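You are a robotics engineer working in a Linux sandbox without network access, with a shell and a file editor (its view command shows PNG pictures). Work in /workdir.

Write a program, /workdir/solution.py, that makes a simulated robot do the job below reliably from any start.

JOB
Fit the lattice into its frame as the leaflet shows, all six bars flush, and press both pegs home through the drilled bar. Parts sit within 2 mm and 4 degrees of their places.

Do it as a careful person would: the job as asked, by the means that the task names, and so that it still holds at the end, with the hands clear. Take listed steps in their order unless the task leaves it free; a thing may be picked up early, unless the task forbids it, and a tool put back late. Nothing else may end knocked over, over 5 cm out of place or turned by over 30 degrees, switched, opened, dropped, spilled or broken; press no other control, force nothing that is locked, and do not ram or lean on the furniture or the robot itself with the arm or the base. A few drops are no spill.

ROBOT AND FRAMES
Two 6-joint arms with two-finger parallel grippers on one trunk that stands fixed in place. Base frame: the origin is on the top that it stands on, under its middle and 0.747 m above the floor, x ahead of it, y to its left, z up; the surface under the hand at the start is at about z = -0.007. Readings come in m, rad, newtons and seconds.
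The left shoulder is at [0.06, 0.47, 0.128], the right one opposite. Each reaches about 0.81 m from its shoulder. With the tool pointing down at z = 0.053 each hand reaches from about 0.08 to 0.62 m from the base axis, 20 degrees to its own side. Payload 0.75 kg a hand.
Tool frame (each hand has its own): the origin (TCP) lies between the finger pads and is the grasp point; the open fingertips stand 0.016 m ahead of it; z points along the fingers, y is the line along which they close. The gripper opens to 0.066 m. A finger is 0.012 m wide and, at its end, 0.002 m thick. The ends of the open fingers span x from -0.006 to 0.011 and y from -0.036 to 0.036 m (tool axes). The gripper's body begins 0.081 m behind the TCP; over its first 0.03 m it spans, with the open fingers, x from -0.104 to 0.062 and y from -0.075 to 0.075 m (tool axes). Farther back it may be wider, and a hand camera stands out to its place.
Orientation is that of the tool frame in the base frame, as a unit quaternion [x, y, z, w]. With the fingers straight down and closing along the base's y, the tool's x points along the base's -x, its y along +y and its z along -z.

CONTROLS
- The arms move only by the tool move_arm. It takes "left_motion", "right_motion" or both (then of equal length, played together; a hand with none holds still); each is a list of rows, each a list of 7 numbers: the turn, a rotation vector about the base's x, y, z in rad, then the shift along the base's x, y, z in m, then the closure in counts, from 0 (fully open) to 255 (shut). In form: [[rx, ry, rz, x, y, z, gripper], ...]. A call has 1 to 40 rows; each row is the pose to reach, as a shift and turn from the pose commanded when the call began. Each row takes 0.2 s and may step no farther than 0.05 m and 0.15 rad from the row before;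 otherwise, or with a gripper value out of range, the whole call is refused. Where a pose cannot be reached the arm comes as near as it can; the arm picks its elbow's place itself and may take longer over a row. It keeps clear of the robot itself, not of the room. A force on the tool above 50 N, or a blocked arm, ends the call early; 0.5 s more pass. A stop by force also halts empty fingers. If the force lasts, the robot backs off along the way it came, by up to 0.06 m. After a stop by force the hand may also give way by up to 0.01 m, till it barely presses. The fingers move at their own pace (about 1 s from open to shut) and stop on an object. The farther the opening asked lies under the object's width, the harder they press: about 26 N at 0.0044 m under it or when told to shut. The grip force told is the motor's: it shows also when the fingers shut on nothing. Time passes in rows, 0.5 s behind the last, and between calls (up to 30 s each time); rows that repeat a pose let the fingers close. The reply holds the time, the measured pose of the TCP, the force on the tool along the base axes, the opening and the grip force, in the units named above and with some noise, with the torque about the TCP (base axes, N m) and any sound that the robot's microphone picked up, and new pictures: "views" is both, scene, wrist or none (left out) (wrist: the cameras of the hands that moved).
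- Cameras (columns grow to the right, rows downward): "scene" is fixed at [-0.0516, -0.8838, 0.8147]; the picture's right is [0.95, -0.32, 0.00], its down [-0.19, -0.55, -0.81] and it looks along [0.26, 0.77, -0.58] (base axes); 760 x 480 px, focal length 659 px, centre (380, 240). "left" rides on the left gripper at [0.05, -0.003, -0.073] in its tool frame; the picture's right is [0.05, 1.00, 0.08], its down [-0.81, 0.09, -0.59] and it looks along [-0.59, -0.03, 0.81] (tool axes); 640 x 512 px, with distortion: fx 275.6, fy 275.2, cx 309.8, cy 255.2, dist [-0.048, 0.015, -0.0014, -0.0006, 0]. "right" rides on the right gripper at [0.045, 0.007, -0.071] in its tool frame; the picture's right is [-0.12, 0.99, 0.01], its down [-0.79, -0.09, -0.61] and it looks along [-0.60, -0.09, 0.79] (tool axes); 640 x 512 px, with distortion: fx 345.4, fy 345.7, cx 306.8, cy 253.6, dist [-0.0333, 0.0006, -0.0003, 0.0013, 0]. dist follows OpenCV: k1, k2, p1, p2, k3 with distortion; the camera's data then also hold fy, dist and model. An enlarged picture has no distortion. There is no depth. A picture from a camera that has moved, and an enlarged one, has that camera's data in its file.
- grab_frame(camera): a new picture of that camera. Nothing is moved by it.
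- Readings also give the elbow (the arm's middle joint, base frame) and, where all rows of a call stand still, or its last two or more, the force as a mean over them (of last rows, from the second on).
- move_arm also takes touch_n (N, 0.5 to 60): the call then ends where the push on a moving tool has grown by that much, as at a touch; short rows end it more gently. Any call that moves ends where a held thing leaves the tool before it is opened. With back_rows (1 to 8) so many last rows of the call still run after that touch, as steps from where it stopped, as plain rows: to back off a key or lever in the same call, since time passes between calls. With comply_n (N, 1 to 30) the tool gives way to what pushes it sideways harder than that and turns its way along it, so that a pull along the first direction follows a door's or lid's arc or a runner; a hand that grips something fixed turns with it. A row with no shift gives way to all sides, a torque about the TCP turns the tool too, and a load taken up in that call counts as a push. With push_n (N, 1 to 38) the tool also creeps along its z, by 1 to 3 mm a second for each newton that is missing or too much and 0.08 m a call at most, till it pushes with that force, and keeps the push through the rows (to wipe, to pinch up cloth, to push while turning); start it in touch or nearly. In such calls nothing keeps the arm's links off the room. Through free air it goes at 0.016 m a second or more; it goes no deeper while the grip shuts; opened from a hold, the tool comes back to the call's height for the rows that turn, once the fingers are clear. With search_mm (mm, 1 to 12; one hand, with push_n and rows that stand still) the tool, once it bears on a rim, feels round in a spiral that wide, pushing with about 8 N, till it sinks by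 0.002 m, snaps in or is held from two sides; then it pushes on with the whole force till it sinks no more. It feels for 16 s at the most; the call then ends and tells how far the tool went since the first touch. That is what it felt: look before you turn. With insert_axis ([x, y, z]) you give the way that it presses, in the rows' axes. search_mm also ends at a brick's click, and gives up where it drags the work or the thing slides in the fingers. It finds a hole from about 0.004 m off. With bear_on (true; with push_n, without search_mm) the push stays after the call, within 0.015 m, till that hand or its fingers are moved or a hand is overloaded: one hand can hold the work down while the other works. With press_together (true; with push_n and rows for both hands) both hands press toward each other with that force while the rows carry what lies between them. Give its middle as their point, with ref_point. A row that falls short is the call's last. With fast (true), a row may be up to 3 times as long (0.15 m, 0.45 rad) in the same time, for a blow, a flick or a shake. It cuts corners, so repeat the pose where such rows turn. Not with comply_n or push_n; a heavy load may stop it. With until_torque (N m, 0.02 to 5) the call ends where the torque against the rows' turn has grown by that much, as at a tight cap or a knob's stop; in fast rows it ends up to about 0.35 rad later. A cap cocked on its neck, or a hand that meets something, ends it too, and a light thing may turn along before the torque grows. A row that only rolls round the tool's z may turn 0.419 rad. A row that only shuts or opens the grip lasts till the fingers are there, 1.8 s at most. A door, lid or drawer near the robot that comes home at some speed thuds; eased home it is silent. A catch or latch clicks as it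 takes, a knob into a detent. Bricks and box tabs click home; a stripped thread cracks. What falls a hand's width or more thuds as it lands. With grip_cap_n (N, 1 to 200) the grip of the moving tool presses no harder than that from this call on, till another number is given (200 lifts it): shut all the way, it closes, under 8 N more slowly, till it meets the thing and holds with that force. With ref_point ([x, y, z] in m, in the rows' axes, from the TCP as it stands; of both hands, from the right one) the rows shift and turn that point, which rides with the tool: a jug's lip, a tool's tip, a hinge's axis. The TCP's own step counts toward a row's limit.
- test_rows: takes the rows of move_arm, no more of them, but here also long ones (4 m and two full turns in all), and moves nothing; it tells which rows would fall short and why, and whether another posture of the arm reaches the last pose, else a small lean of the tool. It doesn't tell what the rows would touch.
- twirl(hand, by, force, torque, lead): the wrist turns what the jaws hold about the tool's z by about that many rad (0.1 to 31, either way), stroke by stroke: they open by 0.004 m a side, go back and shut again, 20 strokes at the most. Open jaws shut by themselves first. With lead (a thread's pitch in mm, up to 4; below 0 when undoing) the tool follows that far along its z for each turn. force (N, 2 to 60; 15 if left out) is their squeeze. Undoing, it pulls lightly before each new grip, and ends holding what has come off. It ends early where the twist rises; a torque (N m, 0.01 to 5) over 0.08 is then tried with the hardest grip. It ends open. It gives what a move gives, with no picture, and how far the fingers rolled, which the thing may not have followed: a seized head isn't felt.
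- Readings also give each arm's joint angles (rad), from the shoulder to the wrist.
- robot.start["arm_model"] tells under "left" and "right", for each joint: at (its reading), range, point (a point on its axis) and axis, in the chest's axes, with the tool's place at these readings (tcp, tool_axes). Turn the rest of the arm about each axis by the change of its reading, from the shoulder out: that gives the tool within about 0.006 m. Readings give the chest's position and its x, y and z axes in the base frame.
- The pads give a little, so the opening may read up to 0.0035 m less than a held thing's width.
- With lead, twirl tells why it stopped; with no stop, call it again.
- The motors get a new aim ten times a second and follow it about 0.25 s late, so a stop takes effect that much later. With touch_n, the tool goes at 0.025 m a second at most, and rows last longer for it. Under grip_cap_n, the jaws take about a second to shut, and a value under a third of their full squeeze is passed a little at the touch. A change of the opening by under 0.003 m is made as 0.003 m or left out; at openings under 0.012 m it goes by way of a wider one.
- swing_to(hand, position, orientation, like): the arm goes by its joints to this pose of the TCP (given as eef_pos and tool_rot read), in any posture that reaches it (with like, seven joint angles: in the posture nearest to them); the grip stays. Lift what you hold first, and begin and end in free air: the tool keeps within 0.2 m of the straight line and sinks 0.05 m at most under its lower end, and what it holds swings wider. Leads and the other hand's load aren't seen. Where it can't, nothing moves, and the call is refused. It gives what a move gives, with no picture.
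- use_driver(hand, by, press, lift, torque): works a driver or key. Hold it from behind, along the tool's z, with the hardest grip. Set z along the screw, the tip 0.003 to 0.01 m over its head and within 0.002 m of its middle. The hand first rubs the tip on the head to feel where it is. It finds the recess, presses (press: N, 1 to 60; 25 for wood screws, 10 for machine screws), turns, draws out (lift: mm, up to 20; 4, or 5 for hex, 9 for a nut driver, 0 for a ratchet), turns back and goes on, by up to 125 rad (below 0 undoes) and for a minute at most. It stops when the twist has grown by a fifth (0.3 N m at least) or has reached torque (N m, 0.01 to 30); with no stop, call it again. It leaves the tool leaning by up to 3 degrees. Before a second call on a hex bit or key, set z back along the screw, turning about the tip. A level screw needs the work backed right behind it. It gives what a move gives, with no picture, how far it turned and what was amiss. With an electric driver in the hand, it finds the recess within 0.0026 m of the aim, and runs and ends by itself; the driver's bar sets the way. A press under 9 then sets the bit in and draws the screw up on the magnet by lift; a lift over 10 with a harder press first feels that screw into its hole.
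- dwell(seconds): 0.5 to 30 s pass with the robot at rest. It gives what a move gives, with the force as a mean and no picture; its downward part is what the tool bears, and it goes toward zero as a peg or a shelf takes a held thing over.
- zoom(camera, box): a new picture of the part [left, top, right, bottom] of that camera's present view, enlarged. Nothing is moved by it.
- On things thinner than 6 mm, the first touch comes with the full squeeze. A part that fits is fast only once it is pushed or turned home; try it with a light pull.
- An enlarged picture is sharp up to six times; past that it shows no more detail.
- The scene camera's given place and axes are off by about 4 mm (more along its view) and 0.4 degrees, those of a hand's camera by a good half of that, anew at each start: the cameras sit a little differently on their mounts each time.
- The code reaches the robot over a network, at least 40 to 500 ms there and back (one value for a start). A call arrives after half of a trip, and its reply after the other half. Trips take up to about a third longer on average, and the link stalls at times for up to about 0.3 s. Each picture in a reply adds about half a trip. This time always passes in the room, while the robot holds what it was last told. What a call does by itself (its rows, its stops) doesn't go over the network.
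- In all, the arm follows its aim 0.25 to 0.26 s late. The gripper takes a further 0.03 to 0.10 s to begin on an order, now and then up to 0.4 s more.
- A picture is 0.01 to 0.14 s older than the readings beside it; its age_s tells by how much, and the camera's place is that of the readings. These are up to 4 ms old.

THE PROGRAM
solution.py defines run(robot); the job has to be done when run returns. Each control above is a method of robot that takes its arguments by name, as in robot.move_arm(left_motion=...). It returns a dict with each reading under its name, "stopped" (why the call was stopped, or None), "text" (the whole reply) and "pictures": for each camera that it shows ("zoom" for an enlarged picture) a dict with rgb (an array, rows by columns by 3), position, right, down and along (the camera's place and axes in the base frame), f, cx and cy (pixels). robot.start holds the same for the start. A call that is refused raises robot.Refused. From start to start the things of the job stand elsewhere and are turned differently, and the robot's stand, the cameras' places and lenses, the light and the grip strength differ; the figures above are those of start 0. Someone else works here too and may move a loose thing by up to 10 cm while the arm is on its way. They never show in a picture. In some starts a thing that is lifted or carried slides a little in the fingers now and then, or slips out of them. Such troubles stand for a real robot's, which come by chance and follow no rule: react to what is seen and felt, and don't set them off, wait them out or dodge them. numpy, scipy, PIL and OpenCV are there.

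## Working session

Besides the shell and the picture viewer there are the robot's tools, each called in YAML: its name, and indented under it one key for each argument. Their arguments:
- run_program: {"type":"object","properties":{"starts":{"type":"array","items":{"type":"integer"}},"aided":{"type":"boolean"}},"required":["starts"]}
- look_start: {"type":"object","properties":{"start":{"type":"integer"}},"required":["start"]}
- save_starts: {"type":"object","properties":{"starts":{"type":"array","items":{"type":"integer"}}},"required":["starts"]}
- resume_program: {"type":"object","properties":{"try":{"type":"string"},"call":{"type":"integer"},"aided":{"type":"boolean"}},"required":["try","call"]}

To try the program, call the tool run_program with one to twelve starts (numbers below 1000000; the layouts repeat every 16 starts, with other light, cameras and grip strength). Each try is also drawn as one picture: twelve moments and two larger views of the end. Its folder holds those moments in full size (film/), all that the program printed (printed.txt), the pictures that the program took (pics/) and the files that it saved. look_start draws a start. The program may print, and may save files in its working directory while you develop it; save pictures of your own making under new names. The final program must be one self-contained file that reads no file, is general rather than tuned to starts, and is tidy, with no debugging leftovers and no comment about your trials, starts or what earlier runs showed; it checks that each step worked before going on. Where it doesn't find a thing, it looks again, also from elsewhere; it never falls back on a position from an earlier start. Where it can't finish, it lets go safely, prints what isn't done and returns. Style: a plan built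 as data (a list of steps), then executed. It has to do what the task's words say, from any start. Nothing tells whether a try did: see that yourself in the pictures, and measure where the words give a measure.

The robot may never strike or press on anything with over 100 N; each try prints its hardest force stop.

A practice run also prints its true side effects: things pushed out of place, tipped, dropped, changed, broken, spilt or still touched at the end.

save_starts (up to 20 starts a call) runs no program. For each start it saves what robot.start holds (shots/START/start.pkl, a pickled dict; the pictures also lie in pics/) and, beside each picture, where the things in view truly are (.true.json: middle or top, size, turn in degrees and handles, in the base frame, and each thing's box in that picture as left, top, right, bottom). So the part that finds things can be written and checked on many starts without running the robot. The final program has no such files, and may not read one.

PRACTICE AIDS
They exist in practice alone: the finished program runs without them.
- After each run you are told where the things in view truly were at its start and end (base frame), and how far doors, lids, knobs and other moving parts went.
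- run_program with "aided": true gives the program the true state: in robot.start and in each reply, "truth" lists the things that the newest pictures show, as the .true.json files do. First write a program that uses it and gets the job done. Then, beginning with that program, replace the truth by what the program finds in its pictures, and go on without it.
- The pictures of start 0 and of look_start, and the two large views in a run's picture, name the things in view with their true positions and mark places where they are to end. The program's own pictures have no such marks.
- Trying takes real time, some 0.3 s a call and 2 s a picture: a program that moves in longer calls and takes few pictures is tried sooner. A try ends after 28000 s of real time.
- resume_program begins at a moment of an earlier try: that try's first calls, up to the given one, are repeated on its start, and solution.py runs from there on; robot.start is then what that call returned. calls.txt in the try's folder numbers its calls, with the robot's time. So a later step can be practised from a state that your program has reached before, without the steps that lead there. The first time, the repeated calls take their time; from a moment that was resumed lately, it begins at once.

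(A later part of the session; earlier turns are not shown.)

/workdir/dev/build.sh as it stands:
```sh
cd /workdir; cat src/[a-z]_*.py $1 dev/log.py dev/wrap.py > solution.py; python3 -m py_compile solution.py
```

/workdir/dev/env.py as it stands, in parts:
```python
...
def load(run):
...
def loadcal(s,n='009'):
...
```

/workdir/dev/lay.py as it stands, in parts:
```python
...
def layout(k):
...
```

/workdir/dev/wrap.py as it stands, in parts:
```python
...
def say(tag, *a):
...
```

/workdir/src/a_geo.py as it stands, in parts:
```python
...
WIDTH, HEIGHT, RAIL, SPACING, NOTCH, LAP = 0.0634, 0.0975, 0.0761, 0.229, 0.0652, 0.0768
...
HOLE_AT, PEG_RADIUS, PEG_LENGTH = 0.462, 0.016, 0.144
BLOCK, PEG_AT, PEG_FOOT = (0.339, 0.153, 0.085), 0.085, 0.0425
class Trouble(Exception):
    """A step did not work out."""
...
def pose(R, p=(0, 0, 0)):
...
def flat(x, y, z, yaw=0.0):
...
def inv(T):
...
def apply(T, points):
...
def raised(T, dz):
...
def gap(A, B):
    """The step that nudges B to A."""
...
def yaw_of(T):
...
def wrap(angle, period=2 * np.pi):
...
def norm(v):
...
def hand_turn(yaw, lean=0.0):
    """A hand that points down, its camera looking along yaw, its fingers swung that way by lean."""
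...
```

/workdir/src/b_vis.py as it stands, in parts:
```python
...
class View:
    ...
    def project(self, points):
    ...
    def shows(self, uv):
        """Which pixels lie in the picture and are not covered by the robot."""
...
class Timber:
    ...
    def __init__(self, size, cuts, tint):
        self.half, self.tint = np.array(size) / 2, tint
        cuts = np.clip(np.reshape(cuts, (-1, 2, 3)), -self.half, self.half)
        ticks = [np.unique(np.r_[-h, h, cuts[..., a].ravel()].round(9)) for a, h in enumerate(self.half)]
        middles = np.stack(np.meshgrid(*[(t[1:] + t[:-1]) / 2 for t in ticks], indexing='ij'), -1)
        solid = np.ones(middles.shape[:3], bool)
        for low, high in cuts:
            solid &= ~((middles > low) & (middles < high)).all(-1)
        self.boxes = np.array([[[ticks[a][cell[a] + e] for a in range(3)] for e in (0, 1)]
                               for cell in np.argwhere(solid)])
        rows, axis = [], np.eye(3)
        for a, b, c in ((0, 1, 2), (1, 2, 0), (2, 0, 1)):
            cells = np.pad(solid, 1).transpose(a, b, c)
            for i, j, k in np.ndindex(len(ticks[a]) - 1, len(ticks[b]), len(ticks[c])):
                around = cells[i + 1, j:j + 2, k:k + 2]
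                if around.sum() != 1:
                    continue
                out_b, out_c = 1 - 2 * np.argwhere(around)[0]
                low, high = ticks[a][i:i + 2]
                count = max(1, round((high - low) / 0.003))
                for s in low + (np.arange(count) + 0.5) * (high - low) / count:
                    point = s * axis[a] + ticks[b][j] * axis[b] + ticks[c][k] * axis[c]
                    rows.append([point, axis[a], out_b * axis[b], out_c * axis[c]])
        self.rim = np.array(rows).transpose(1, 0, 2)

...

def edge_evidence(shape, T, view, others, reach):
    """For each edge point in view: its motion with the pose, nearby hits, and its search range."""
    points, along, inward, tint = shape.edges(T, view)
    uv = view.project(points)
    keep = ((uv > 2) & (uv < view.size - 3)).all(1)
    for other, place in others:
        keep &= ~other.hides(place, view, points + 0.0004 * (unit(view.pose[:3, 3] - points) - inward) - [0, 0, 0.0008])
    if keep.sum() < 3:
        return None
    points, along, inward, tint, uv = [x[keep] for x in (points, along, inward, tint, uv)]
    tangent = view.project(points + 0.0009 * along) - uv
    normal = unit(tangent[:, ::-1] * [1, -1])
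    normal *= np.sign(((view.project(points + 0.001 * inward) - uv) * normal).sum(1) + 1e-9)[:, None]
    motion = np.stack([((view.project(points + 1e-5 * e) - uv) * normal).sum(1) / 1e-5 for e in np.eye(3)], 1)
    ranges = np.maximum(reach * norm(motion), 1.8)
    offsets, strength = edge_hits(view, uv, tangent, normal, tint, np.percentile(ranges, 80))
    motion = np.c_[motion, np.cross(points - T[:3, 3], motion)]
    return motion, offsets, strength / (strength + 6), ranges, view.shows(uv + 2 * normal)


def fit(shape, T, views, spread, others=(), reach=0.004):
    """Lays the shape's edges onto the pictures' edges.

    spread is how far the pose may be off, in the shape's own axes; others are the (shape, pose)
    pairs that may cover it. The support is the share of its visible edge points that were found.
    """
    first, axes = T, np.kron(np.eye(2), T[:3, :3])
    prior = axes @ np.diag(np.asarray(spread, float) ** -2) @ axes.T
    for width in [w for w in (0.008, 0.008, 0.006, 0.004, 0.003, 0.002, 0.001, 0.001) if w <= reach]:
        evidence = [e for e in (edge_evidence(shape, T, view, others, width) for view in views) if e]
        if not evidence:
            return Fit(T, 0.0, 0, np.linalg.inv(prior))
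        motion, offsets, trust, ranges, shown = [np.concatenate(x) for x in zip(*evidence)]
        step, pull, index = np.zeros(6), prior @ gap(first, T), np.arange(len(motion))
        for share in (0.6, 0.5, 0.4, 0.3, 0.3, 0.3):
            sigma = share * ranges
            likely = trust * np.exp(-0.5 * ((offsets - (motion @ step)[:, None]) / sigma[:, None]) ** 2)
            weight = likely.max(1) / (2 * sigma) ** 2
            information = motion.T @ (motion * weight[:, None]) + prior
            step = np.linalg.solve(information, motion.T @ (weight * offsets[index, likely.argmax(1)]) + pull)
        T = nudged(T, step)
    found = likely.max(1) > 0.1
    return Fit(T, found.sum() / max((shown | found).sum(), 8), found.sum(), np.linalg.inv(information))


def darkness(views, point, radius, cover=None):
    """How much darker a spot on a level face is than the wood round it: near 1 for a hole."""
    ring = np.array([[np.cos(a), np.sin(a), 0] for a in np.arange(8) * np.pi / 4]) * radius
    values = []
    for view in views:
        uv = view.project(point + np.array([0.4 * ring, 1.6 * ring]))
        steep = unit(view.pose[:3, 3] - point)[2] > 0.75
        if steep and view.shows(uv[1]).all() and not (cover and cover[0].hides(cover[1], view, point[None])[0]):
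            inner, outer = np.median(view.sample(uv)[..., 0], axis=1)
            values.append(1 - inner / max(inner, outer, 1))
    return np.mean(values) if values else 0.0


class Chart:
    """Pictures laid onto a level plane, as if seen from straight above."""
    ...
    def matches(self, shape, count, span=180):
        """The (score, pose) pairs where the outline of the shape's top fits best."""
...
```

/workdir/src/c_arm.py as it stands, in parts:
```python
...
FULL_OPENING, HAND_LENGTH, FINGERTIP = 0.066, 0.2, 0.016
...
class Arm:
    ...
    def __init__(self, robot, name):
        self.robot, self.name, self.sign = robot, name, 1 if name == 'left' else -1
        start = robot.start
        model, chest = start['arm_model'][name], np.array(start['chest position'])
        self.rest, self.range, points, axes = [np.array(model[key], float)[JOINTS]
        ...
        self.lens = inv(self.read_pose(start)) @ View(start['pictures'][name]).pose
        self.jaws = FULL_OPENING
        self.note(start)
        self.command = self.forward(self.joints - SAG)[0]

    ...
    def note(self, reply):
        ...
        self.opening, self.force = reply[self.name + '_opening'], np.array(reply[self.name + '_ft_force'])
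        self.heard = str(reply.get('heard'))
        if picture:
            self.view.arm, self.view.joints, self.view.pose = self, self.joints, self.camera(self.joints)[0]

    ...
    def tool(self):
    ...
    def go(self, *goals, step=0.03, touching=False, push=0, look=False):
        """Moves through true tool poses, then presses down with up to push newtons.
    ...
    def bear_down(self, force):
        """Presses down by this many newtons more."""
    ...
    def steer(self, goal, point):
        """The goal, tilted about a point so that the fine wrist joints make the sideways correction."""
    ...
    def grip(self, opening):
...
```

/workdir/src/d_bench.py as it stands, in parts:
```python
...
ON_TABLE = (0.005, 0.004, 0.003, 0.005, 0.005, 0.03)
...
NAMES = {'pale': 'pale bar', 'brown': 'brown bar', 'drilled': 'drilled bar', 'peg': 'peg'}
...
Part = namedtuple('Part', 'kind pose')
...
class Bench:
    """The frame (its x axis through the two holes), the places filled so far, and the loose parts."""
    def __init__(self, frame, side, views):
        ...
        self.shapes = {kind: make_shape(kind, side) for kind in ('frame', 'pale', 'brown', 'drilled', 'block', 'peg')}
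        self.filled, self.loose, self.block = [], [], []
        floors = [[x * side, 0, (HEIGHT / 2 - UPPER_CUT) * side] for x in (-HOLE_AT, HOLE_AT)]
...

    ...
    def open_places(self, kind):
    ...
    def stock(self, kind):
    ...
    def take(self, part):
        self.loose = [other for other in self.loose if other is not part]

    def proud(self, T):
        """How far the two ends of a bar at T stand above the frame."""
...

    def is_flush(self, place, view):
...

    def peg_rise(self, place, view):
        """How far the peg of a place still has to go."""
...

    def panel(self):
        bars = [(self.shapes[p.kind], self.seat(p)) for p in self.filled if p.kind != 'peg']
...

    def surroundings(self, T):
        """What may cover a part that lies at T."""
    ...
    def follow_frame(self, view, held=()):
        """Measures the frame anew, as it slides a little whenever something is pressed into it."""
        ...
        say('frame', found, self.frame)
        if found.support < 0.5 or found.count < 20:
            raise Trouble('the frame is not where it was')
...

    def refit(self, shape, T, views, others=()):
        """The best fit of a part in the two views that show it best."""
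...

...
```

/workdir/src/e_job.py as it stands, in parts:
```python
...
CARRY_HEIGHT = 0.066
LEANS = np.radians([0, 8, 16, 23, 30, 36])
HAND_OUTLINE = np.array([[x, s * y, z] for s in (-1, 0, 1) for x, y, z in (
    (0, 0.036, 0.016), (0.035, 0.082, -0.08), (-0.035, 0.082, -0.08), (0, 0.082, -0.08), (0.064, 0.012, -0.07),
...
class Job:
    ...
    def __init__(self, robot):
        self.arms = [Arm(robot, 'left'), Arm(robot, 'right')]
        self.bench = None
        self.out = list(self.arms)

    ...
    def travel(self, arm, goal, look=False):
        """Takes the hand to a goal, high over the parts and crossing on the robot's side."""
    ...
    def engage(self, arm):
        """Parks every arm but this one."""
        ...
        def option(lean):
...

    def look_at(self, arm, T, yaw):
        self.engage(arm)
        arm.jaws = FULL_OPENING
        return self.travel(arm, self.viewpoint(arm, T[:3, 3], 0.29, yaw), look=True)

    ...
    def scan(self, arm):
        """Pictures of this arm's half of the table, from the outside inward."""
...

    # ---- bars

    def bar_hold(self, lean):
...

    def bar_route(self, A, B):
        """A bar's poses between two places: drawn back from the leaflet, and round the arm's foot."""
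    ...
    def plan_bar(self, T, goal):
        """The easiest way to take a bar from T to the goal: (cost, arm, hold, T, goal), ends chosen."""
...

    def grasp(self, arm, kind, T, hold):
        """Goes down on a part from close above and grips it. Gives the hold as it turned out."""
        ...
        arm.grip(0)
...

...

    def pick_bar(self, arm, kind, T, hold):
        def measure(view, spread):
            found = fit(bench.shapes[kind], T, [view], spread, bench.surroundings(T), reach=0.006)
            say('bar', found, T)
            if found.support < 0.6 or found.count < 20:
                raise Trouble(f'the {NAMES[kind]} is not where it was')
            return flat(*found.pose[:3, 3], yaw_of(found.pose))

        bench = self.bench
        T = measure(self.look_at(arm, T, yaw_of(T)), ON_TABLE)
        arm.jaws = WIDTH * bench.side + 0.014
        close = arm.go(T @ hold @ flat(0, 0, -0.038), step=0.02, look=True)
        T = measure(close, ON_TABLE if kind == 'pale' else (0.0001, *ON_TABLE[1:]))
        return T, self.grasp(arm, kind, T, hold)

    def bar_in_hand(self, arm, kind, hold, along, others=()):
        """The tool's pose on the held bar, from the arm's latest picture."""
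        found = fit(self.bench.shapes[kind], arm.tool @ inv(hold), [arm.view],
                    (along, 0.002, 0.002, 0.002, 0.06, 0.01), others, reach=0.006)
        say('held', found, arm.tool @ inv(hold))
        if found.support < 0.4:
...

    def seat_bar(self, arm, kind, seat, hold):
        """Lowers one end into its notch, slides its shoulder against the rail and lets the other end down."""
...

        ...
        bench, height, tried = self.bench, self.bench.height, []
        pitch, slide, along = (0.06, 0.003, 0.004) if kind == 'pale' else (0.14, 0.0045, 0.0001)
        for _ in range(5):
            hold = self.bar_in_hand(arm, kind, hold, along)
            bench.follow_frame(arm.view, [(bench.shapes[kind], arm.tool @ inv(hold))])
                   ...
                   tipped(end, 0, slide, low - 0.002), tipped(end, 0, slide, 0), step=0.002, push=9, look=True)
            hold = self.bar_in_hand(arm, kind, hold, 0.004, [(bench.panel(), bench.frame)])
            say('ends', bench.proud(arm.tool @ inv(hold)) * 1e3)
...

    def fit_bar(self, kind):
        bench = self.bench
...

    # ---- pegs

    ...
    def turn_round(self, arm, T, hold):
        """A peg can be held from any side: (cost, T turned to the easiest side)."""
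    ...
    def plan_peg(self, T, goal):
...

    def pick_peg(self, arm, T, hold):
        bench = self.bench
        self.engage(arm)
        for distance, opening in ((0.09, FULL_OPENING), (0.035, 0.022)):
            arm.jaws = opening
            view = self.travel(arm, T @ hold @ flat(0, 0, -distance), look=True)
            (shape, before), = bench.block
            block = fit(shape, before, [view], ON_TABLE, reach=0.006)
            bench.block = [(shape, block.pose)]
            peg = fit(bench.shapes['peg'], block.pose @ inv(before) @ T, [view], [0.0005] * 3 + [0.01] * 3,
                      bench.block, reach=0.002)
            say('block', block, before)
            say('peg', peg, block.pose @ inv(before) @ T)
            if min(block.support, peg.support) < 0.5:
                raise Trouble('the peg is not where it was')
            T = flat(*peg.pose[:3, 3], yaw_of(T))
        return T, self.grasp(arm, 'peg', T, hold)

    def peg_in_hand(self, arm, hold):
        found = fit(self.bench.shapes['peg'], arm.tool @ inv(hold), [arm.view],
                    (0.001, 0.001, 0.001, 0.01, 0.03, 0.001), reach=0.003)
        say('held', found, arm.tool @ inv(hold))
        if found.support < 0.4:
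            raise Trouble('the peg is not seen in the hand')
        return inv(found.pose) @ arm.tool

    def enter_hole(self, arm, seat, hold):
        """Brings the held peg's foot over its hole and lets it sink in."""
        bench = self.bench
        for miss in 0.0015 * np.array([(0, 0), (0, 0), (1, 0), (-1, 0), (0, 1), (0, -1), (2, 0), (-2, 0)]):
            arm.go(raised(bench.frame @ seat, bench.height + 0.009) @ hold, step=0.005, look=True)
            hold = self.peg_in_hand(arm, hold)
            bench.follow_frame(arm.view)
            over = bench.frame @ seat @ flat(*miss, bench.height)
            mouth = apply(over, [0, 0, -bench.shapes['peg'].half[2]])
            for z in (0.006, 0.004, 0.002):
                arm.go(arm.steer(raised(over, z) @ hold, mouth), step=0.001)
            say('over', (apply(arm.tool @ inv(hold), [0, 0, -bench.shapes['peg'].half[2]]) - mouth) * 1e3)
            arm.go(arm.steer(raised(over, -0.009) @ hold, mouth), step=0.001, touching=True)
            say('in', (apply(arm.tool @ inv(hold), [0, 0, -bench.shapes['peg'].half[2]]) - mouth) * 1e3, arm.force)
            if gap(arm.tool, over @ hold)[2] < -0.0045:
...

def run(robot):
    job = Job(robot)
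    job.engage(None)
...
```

View /workdir/v/m.png

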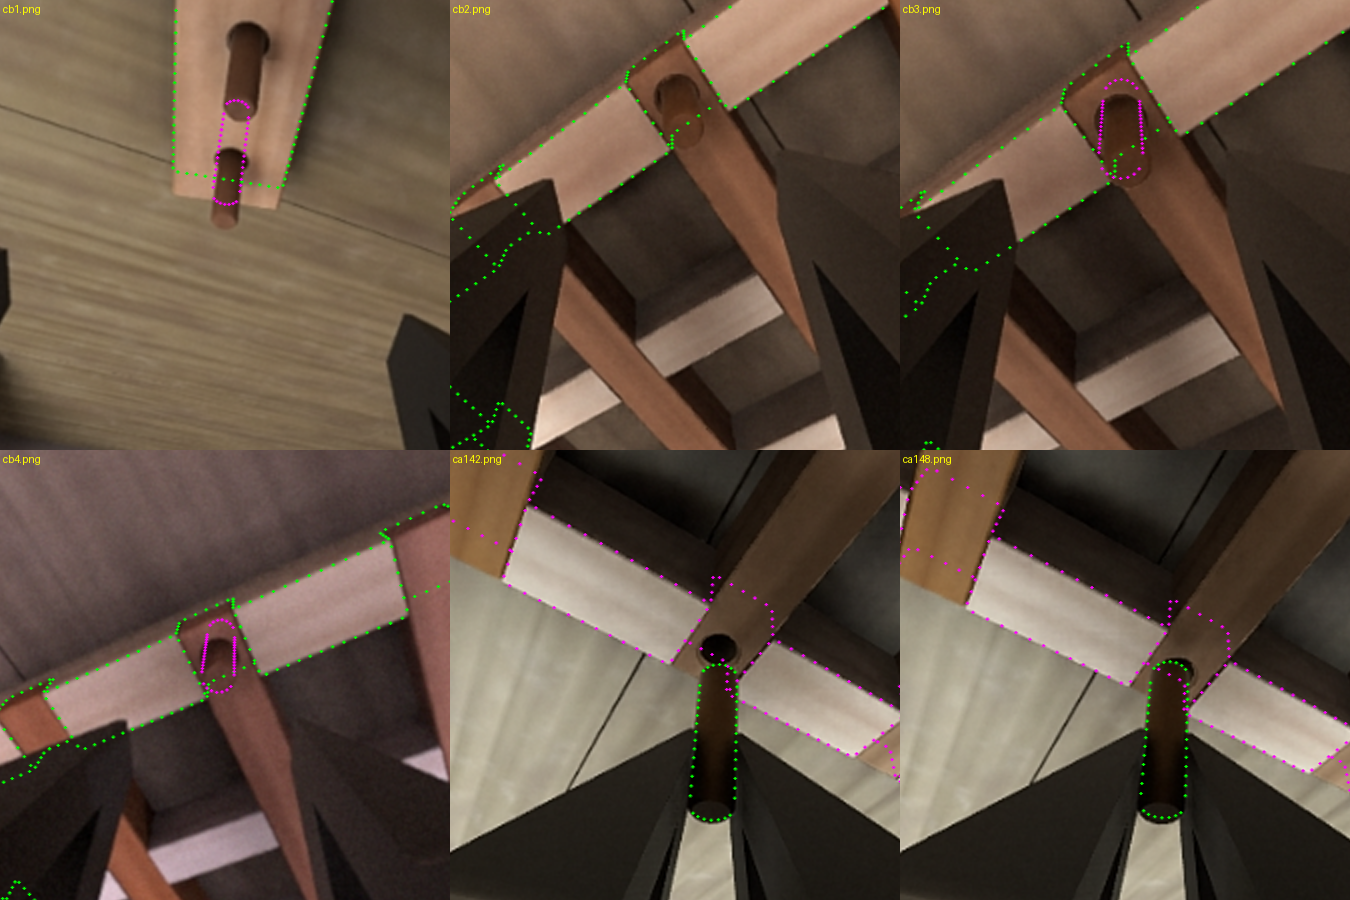

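```bash
cd /workdir && python3 - <<'E'
s=open('src/b_vis.py').read()
s=s.replace("def edge_evidence(shape, T, view, others, reach):","def edge_evidence(shape, T, view, others, reach, tinted):")
s=s.replace("normal, tint, np.percentile","normal, tint * tinted, np.percentile")
s=s.replace("others=(), reach=0.004):","others=(), reach=0.004, tinted=True):").replace("others, width) for view","others, width, tinted) for view")
s=s.replace('''def darkness(''','''def merit(found):
    return found.support * min(1, found.count / 30)


def fit_along(shape, T, views, spread, others=()):
    """The best of several fits along the shape's length, where its long edges give no hold."""
    T = fit(shape, T, views, spread, others, reach=0.006).pose
    return max((fit(shape, T @ flat(x, 0, 0), views, spread, others, reach=0.003)
                for x in 0.005 * np.array([0, -1, 1, -2, 2, -3, 3, -4, 4, -5, 5])), key=merit)


def darkness(''')
open('src/b_vis.py','w').write(s)

s=open('src/d_bench.py').read()
a=s.index('    def peg_rise'); b=s.index('    def panel')
s=s[:a]+s[b:]
s=s.replace("if found.support < 0.5 or found.count < 20:","if merit(found) < 0.62:")
s=s.replace("self.filled, self.loose, self.block = [], [], []","self.filled, self.loose, self.block, self.vacated = [], [], [], []")
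s=s.replace("if other is not part]\n","if other is not part]\n        self.vacated.append(part)\n")
a=s.index('    def refit')
s=s[:a]+'''    def find_frame(self, chart, views):
        """Looks for the frame all over the table, in case it has been moved."""
        (_, T), = chart.matches(self.shapes['frame'], 1, span=90)
        T = flat(*T[:3, 3], yaw_of(self.frame) + wrap(yaw_of(T) - yaw_of(self.frame), np.pi / 2))
        found = max((fit(self.panel(), guess, self.best_views(self.shapes['frame'], guess, views), ON_TABLE,
                         [(self.panel(), guess)], reach=0.008) for guess in (self.frame, T)), key=merit)
        say('refound', found, self.frame)
        if merit(found) < 0.6:
            raise Trouble('the frame is not seen')
        self.frame = flat(*found.pose[:3, 3], yaw_of(found.pose))

    def best_views(self, shape, T, views):
        def remoteness(view):
            return norm(view.pose[:3, 3] - T[:3, 3]) - view.shows(view.project(apply(T, shape.rim[0]))).mean()
        return sorted(views, key=remoteness)[:2]

    def search(self, shape, chart, views, count):
        """The likeliest places of this shape outside the frame, as (rating, pose) pairs."""
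        rough = []
        for score, T in chart.matches(shape, 16):
            if score > 0.45 and np.abs(apply(inv(self.frame), T[:3, 3])).max() > self.side / 2:
                found, view = max(((fit(shape, T, [view], ON_TABLE), view) for view in self.best_views(shape, T, views)),
                                  key=lambda pair: merit(pair[0]))
                rough.append((score + found.support / 2, score, found.pose, view))
        rough.sort(key=lambda match: -match[0])
        fine = [(score, fit_along(shape, T, [view], ON_TABLE)) for _, score, T, view in rough[:count]]
        return sorted(((score + found.support / 2, found.pose) for score, found in fine), key=lambda match: -match[0])

    def sort_of(self, kind, T, views):
        """Tells the drilled bar from the other brown ones."""
        ends = apply(T, [[x * self.side, 0, self.height / 2] for x in (-HOLE_AT, HOLE_AT)])
        holes = sum(darkness(views, end, PEG_RADIUS * self.side) for end in ends)
        if kind != 'pale': say('holes', round(holes, 2))
        return kind if kind == 'pale' else 'drilled' if holes > 0.35 else 'brown'

    def take_stock(self, views):
        """Finds the frame and the loose bars and pegs in pictures of the whole table."""
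        chart = Chart(views, self.frame[2, 3] + self.height / 2, (-0.1, -0.72), (0.7, 0.78))
        self.find_frame(chart, views)
        self.loose, self.block = [], []
        for kinds in (['pale'], ['brown', 'drilled']):
            missing = sum(len(self.open_places(kind)) for kind in kinds)
            found = self.search(self.shapes[kinds[0]], chart, views, missing + 2) if missing else []
            say(kinds[0], np.round([f[0] for f in found], 2))
            found = [T for rating, T in found
                     if rating > 1.08 and all(norm(gap(T, part.pose)[:3]) > 0.02 for part in self.loose)]
            self.loose += [Part(self.sort_of(kinds[0], T, views), T) for T in found[:missing]]
        self.find_pegs(chart, views)

    def find_pegs(self, chart, views):
        block, peg, options = self.shapes['block'], self.shapes['peg'], []
        for rating, T in self.search(block, chart, views, 3):
            middle = (PEG_FOOT + PEG_LENGTH / 2 - BLOCK[2] / 2) * self.side
            pegs = [fit(peg, T @ flat(x * self.side, 0, middle), self.best_views(block, T, views),
                        [0.001] * 3 + [0.02] * 3, [(block, T)], reach=0.002) for x in (-PEG_AT, PEG_AT)]
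            options.append((rating + max(p.support for p in pegs) / 2, T, pegs))
        say('block', np.round([o[0] for o in options], 2))
        if options:
            _, T, pegs = max(options, key=lambda option: option[0])
            say('pegs', np.round([p.support for p in pegs], 2))
            self.block = [(block, T)]
            self.loose += [Part('peg', p.pose) for p in pegs if p.support > 0.45]
'''
open('src/d_bench.py','w').write(s)
E
cat > dev/t9.py <<'E'
from env import *
import env
for run in sys.argv[1:]:
    s=int(run.split('start')[1])
    if '009' in run: job,V,FT,L=loadcal(s)
    else: job,V=load(run); FT,L=job.FT,job.L
    W=V[:5]+V[9:14]; lay=layout(s%16); t0=time.time(); out=[]
    env.say=lambda tag,*a: out.append(f'{tag[:2]}'+str(a[0] if tag!='refound' else round(a[0].support,2)).replace('  ',' '))
    b=Bench(FT,L,V[:18]); b.take_stock(W); t1=time.time(); o=[]
    for p in b.loose:
        t=min(lay,key=lambda t:np.hypot(*(p.pose[:2,3]-t['centre'][:2]))); o.append(('' if p.kind in t['name'] else 'X')+'%d'%round(1e3*(p.pose[0,3]-t['centre'][0])))
    print(s,'%.0fs'%(t1-t0),' '.join(o),'|',*[x for x in out if not x.startswith('ho')])
E
python3 dev/t9.py runs/015_start* runs/009_start[68]
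```

```text
0 6s -2 -2 1 1 6 -6 0 0 | re0.97 pa[1.2 1.17 1.16] br[1.33 1.22 1.2 1.  0.99] bl[1.66 1.16 1.12] pe[0.91 0.83]
1 6s 2 0 1 0 3 0 3 3 | re0.9 pa[1.24 1.24 1.23 0.95 0.93] br[1.32 1.29 1.27 1.21 1.21] bl[1.74 0.98 0.85] pe[0.87 0.89]
2 6s -6 -5 -5 -5 -7 -24 -7 -7 | re0.94 pa[1.25 1.23 1.23 1.01 0.95] br[1.32 1.31 1.29 1.17 1.13] bl[1.68 1.32 1.18] pe[0.85 0.81]
3 6s 1 0 6 2 6 6 7 8 | re0.95 pa[1.19 1.18 1.16 0.83 0.8 ] br[1.23 1.17 1.14 0.98] bl[1.51 0.88 0.92] pe[0.8 0.78]
4 6s 5 6 6 5 6 5 3 3 | re0.93 pa[1.22 1.21 1.17 0.97 0.97] br[1.32 1.3 1.29 1.03 1.02] bl[1.71 1.11 1.03] pe[0.96 0.93]
5 6s 2 4 3 1 4 3 1 1 | re0.94 pa[1.21 1.2 1.17 0.88 0.85] br[1.29 1.28 1.24 1.12 1.06] bl[1.61 1.19 1.08] pe[0.67 0.72]
6 7s -1 -1 -1 -1 -2 0 0 0 | re0.96 pa[1.25 1.23 1.23 0.93 0.91] br[1.32 1.24 1.23 1.11 1.06] bl[1.64 1.25 1.16] pe[0.91 0.89]
8 6s 2 -12 0 -10 -9 2 4 24 | re0.96 pa[1.25 1.23 1.23 1.01 0.95] br[1.35 1.31 1.3 1.09 1.09] bl[1.7 1.35 1.19] pe[0.93 0.94]
```

```bash
cd /workdir && cat > dev/t9.py <<'E'
from env import *
import env
for run in sys.argv[1:]:
    s=int(run.split('start')[1])
    job,V=load(run); FT,L=job.FT,job.L
    lay=[t for n,kw,o in [x for x in job.log if x[0]!='note'][:22] for t in o.get('truth',[])]
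    W=V[:5]+V[9:14]; env.say=lambda *a:0
    b=Bench(FT,L,V[:18]); chart = Chart(W, b.frame[2, 3] + b.height / 2, (-0.1, -0.72), (0.7, 0.78)); o=[]
    for kind in ('pale','brown'):
      for r,T in b.search(b.shapes[kind],chart,W,4 if kind=='pale' else 6):
        t=min(lay,key=lambda t:np.hypot(*(T[:2,3]-t['centre'][:2]))); sup=max(fit(b.shapes[kind],T,[v],ON_TABLE).support for v in b.best_views(b.shapes[kind],T,W))
        o.append('%s:%d %.2f/%.2f'%(t['name'][:4],round(1e3*(T[0,3]-t['centre'][0])),r,sup))
    print(s,' | '.join(o))
E
python3 dev/t9.py runs/015_start*
```

```text
0 pale:-2 1.20/0.97 | pale:-2 1.17/0.98 | pale:1 1.16/1.00 | brow:1 1.33/1.00 | brow:6 1.22/0.95 | dril:-6 1.20/0.95 | pale:-3 1.00/0.79 | guid:14 0.99/0.75 | pale:1 0.98/0.99
1 pale:2 1.24/0.99 | pale:0 1.24/1.00 | pale:1 1.23/1.00 | dril:3 0.95/0.86 | brow:0 1.32/0.96 | dril:3 1.29/0.98 | brow:0 1.27/0.96 | pale:0 1.21/1.00 | pale:1 1.21/1.00 | pale:2 1.17/0.93
2 pale:-6 1.25/1.00 | pale:-5 1.23/0.96 | pale:-5 1.23/1.00 | brow:-7 1.01/0.86 | dril:-5 1.32/0.97 | brow:-7 1.31/0.99 | brow:-24 1.29/0.97 | pale:-6 1.17/1.00 | pale:-5 1.13/1.00 | pale:-5 1.07/0.81
3 pale:1 1.19/0.97 | pale:0 1.18/0.99 | pale:6 1.16/0.97 | brow:6 0.83/0.66 | brow:2 1.23/0.99 | brow:6 1.17/0.92 | dril:6 1.14/0.96 | shor:118 0.98/0.81
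4 pale:5 1.22/0.95 | pale:6 1.21/0.97 | pale:6 1.17/0.89 | dril:4 0.97/0.73 | dril:5 1.32/1.00 | brow:6 1.30/0.95 | brow:5 1.29/0.95 | pale:4 1.03/0.81 | shor:6 1.02/0.84 | guid:15 0.99/0.68
5 pale:2 1.21/0.97 | pale:4 1.20/0.97 | pale:3 1.17/0.95 | brow:7 0.88/0.69 | brow:1 1.29/0.93 | brow:4 1.28/0.99 | dril:3 1.24/0.97 | pale:2 1.12/0.82 | pale:1 1.06/0.79 | guid:19 0.91/0.80
```

```bash
cd /workdir && python3 - <<'E'
s=open('src/b_vis.py').read()
s=s.replace("count = max(1, round((high - low) / 0.003))","count = max(14 if a == 1 and abs(ticks[0][k]) == ticks[0][-1] else 1, round((high - low) / 0.003))")
open('src/b_vis.py','w').write(s)
s=open('src/c_arm.py').read()
s=s.replace("        self.heard = str(reply.get('heard'))\n","        self.snaps += 'snap' in str(reply.get('heard'))\n").replace("        self.jaws = FULL_OPENING\n","        self.jaws, self.snaps = FULL_OPENING, 0\n")
open('src/c_arm.py','w').write(s)

s=open('src/e_job.py').read()
s=s.replace("        self.bench = None\n","        self.bench = self.load = None\n")
a=s.index('    def grasp'); b=s.index('    def seat_bar')
common='''    # ---- taking and leaving

    def grasp(self, arm, kind, T, hold):
        """Goes down on a part from close above and grips it. Gives the hold as it turned out."""
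        for distance in (0.018, 0):
            arm.go(T @ hold @ flat(0, 0, -distance), step=0.006)
        say('grasp', gap(arm.tool, T @ hold) * 1e3)
        if norm(gap(arm.tool, T @ hold)[:3]) > 0.005:
            raise Trouble(f'the hand does not get to the {NAMES[kind]}')
        arm.grip(0)
        if abs(arm.opening + 0.001 - 2 * self.bench.shapes[kind].half[1]) > 0.0035:
            raise Trouble(f'the hand has no proper grip on the {NAMES[kind]}')
        x, _, z = apply(inv(T), arm.tool[:3, 3])
        self.load = Load(arm, kind, T, pose(hold[:3, :3], [x, 0, z]))
        return self.load.hold

    def in_hand(self, spread, others=()):
        """The tool's pose on the held part, from the arm's latest picture."""
        arm, kind, _, hold = self.load
        found = fit(self.bench.shapes[kind], arm.tool @ inv(hold), [arm.view], spread, others,
                    reach=0.003 if kind == 'peg' else 0.006, tinted=False)
        say('held', found, arm.tool @ inv(hold))
        if found.support < 0.5 or arm.opening < 0.003:
            raise Trouble(f'the {NAMES[kind]} is not seen in the hand')
        self.load = self.load._replace(hold=inv(found.pose) @ arm.tool)
        return self.load.hold

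    def let_go(self, arm):
        self.load = None
        arm.go(raised(arm.tool, 0.0005), touching=True)
        arm.grip(min(arm.opening + 0.011, FULL_OPENING))
        arm.go(raised(arm.tool, 0.04), step=0.01)

    def put_down(self, T):
        arm, _, _, hold = self.load
        here = arm.tool @ inv(hold)
        arm.go(flat(*here[:2, 3], T[2, 3] + CARRY_HEIGHT, yaw_of(here)) @ hold, step=0.01, touching=True)
        arm.go(*[S @ hold for S in self.bar_route(T, here)[-2::-1]], step=0.02)
        for z in (0.035, 0.02, 0.013):
            arm.go(arm.steer(raised(T, z) @ hold, T[:3, 3]), step=0.005)
        arm.go(arm.steer(T @ hold, T[:3, 3]), step=0.003, push=2)
        self.let_go(arm)

'''
s=s[:a]+'''    def pick_bar(self, arm, kind, T, hold):
        def checked(found):
            say('bar', found, T)
            if merit(found) < 0.75:
                raise Trouble(f'the {NAMES[kind]} is not where it was')
            return flat(*found.pose[:3, 3], yaw_of(found.pose))

        bench, shape = self.bench, self.bench.shapes[kind]
        whole = self.look_at(arm, T, yaw_of(T))
        T = checked(fit_along(shape, T, [whole], ON_TABLE, bench.surroundings(T)))
        if bench.sort_of(kind, T, [whole]) != kind:
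            raise Trouble(f'that is not a {NAMES[kind]}')
        arm.jaws = WIDTH * bench.side + 0.014
        close = arm.go(T @ hold @ flat(0, 0, -0.038), step=0.02, look=True)
        T = checked(fit(shape, T, [close], (PLAY_ALONG[kind], *ON_TABLE[1:]), bench.surroundings(T), tinted=False))
        hold = self.grasp(arm, kind, T, hold)
        arm.go(raised(T, 0.03) @ hold, step=0.01)
        return T, hold

'''+s[b:]
s=s.replace("    # ---- bars\n",common+"    # ---- bars\n")
s=s.replace("pitch, slide, along = (0.06, 0.003, 0.004) if kind == 'pale' else (0.14, 0.0045, 0.0001)","pitch, slide = (0.06, 0.003) if kind == 'pale' else (0.14, 0.0045)")
s=s.replace("self.bar_in_hand(arm, kind, hold, along)","self.in_hand((PLAY_ALONG[kind], *BAR_IN_HAND[1:]))").replace("self.bar_in_hand(arm, kind, hold, 0.004, ","self.in_hand(BAR_IN_HAND, ")
s=s.replace("HAND_OUTLINE = ","""BAR_IN_HAND = (0.004, 0.002, 0.002, 0.002, 0.06, 0.01)
PEG_IN_HAND = (0.001, 0.001, 0.001, 0.01, 0.03, 0.001)
PLAY_ALONG = {'pale': 0.004, 'brown': 0.0001, 'drilled': 0.0001}  # close up, only notches show a shift along a bar
Load = namedtuple('Load', 'arm kind source hold')
HAND_OUTLINE = """)
a=s.index('    def fit_bar'); b=s.index('    # ---- pegs')
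s=s[:a]+'''    def pass_on(self, part, goal, direct):
        """Lays a bar down nearer to the frame, where another has lain, if that makes its way easier."""
        options = []
        for other in self.bench.vacated:
            if self.bench.is_free(other.pose):
                first = self.plan_bar(part.pose, other.pose)
                options.append((first[0] + self.plan_bar(other.pose, goal)[0], *first[1:]))
        cost, arm, hold, T, spot = min(options, key=lambda option: option[0], default=[np.inf] * 5)
        say('relay', round(direct, 1), round(cost, 1))
        if cost + 2 >= direct:
            return part
        self.pick_bar(arm, part.kind, T, hold)
        self.bench.take(part)
        self.put_down(spot)
        return Part(part.kind, spot)

    def fit_bar(self, kind):
        bench = self.bench
        place = max(bench.open_places(kind), key=lambda p: bench.goal(p)[1, 3])
        part = max(bench.stock(kind), key=lambda p: p.pose[1, 3])
        cost, arm, hold, T, goal = self.plan_bar(part.pose, bench.goal(place))
        if cost > 5:
            part = self.pass_on(part, goal, cost)
            cost, arm, hold, T, goal = self.plan_bar(part.pose, goal)
        say('plan', kind, arm.name, round(cost, 2), np.degrees(np.arccos(-hold[2, 2])).round(), np.degrees([yaw_of(T), yaw_of(goal)]))
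        if cost == np.inf:
            raise Trouble(f'the {NAMES[kind]} is out of reach')
        T, hold = self.pick_bar(arm, kind, T, hold)
        bench.take(part)
        arm.go(*[S @ hold for S in self.bar_route(T, goal)], step=0.02, look=True)
        self.seat_bar(arm, kind, inv(bench.frame) @ goal)
        self.let_go(arm)
        bench.filled.append(place)
        bench.follow_frame(self.look_at(arm, bench.frame, -arm.sign * 1.4))
        if not bench.is_flush(place, arm.view):
            bench.filled.remove(place)
            raise Trouble(f'the {NAMES[kind]} is not flush')

'''+s[b:]
s=s.replace("def seat_bar(self, arm, kind, seat, hold):","def seat_bar(self, arm, kind, seat):")
a=s.index('    def pick_peg')
s=s[:a]+'''    def pick_peg(self, arm, T, hold):
        def checked(block, view):
            guess = block.pose @ inv(bench.block[0][1]) @ T
            say('block', block, bench.block[0][1])
            bench.block = [(shape, block.pose)]
            peg = fit(bench.shapes['peg'], guess, [view], [0.0005] * 3 + [0.01] * 3, bench.block, 0.002, tinted=False)
            say('peg', peg, guess)
            if block.support < 0.7 or peg.support < 0.55:
                raise Trouble('the peg is not where it was')
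            return flat(*peg.pose[:3, 3], yaw_of(T))

        bench, shape = self.bench, self.bench.shapes['block']
        whole = self.look_at(arm, bench.block[0][1], yaw_of(T), 0.2)
        T = checked(fit_along(shape, bench.block[0][1], [whole], ON_TABLE), whole)
        arm.jaws = 0.022
        close = arm.go(T @ hold @ flat(0, 0, -0.035), step=0.02, look=True)
        T = checked(fit(shape, bench.block[0][1], [close], ON_TABLE, tinted=False), close)
        hold = self.grasp(arm, 'peg', T, hold)
        arm.go(raised(T, 0.03) @ hold, step=0.005, touching=True)
        return T, hold

    def enter_hole(self, arm, seat):
        """Brings the held peg's foot over its hole and lets it sink in."""
        def foot():
            return apply(arm.tool @ inv(hold), [0, 0, -half]) - mouth

        bench, half = self.bench, self.bench.shapes['peg'].half[2]
        for offset in 0.0015 * np.array([(0, 0), (0, 0), (1, 0), (-1, 0), (0, 1), (0, -1), (2, 0), (-2, 0)]):
            arm.go(raised(bench.frame @ seat, bench.height + 0.009) @ self.load.hold, step=0.005, look=True)
            hold = self.in_hand(PEG_IN_HAND)
            bench.follow_frame(arm.view)
            over = bench.frame @ seat @ flat(*offset, bench.height)
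            mouth = apply(over, [0, 0, -half])
            for z in (0.0065, 0.0045, 0.003, 0.002, 0.0015, 0.001):
                arm.go(arm.steer(raised(over, z) @ hold, mouth), step=0.001)
                say('over', foot() * 1e3)
                if z <= 0.003 and norm(foot()[:2]) < 0.0007:
                    break
            arm.go(arm.steer(raised(over, -0.009) @ hold, mouth), step=0.001, touching=True)
            say('in', foot() * 1e3, arm.force)
            if foot()[2] < -0.0045:
                arm.go(arm.steer(raised(over, 0.006 - bench.height) @ hold, mouth), step=0.002, push=4)
                say('sunk', foot() * 1e3, arm.force)
                if foot()[2] < -0.01:
                    return
            arm.go(raised(arm.tool, 0.02), step=0.003, touching=True)
        raise Trouble('the peg does not go in')

    def set_peg(self):
        bench = self.bench
        place = max(bench.open_places('peg'), key=lambda p: norm(bench.goal(p)[:3, 3] - self.arms[0].shoulder))
        plans = [(*self.plan_peg(part.pose, bench.goal(place)), part) for part in bench.stock('peg')]
        cost, arm, hold, T, goal, part = min(plans, key=lambda plan: plan[0])
        say('plan', 'peg', arm.name, round(cost, 2), np.degrees(np.arccos(-hold[2, 2])).round(), np.degrees([yaw_of(T), yaw_of(goal)]))
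        if cost == np.inf:
            raise Trouble('the peg is out of reach')
        T, hold = self.pick_peg(arm, T, hold)
        bench.take(part)
        seat = inv(bench.frame) @ goal
        bench.follow_frame(arm.go(raised(T, 0.05) @ hold, raised(goal, 0.06) @ hold, step=0.02, look=True))
        arm.go(raised(bench.frame @ seat, 0.046) @ self.in_hand(PEG_IN_HAND), step=0.005)
        self.enter_hole(arm, seat)
        self.let_go(arm)
        bench.filled.append(place)

    def press_peg(self):
        """Presses the latest peg with the shut fingertips, harder and harder, till it snaps home."""
        def snapped():
            return sum(arm.snaps for arm in self.arms) >= 2 - len(bench.open_places('peg'))

        bench, place, options = self.bench, self.bench.filled[-1], []
        for arm, lean in itertools.product(self.arms, LEANS):
            hold = pose(hand_turn(0, lean), [0, 0, bench.shapes['peg'].half[2]]) @ flat(-0.002, 0, -FINGERTIP)
            cost, T = self.turn_round(arm, bench.goal(place), hold)
            options.append((cost + 3 * lean + 0.4 * (arm not in self.out), arm, inv(bench.frame) @ T @ hold))
        cost, arm, home = min(options, key=lambda option: option[0])
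        say('plan', 'press', arm.name, round(cost, 2), np.degrees(np.arccos(-home[2, 2])).round())
        self.engage(arm)
        arm.jaws = 0
        bench.follow_frame(self.travel(arm, raised(bench.frame @ home, 0.06), look=True))
        bench.follow_frame(arm.go(raised(bench.frame @ home, 0.03), step=0.01, look=True))
        T = bench.frame @ home
        for z in (0.022, 0.017, 0.013):
            arm.go(arm.steer(raised(T, z), T[:3, 3]), step=0.002)
        try:
            arm.go(arm.steer(raised(T, 0.002), T[:3, 3]), step=0.002, push=3)
            for _ in range(16):
                say('pressed', gap(arm.tool, T) * 1e3, arm.force)
                if snapped() or arm.force[2] > 44:
                    break
                arm.bear_down(3)
            if arm.force[2] < 18:
                arm.bear_down(6)
        except Trouble as t:
            say('stop', t)
        rise = gap(arm.tool, T)[2]
        say('pressed', gap(arm.tool, T) * 1e3, arm.force, snapped())
        arm.go(raised(arm.tool, 0.04), step=0.008, touching=True)
        if not -0.004 < rise < (0.006 if snapped() else 0.0025):
            raise Trouble('the peg is not home')

    def recover(self):
        if self.load and self.load.arm.opening > 0.003:
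            self.put_down(self.load.source)
        for arm in self.out:
            if arm.tool[2, 3] < 0.09:
                self.let_go(arm)
        self.load = None
        self.bench.take_stock([view for arm in self.arms for view in self.scan(arm)])

'''+s[s.index('\ndef run(robot)'):]
s=s.replace("def look_at(self, arm, T, yaw):","def look_at(self, arm, T, yaw, distance=0.29):").replace("T[:3, 3], 0.29, yaw)","T[:3, 3], distance, yaw)")
open('src/e_job.py','w').write(s)
s=open('src/d_bench.py').read()
s=s.replace("        self.vacated.append(part)\n","        self.vacated += [part] * (part.kind != 'peg')\n")
s=s.replace('''    def proud(''','''    def is_free(self, T):
        """Whether a bar can lie at T with room for the fingers."""
        line = apply(T, np.outer(np.linspace(-0.5, 0.5, 20), [self.side, 0, 0]))
        things = [(self.shapes['frame'], self.frame)] + self.block + [(self.shapes[p.kind], p.pose) for p in self.loose]
        return all((np.abs(apply(inv(S), line)) - shape.half)[:, :2].max(1).min() > 0.018 for shape, S in things)

    def proud(''')
open('src/d_bench.py','w').write(s)
E
sh dev/build.sh
```

```text
(no output)
```

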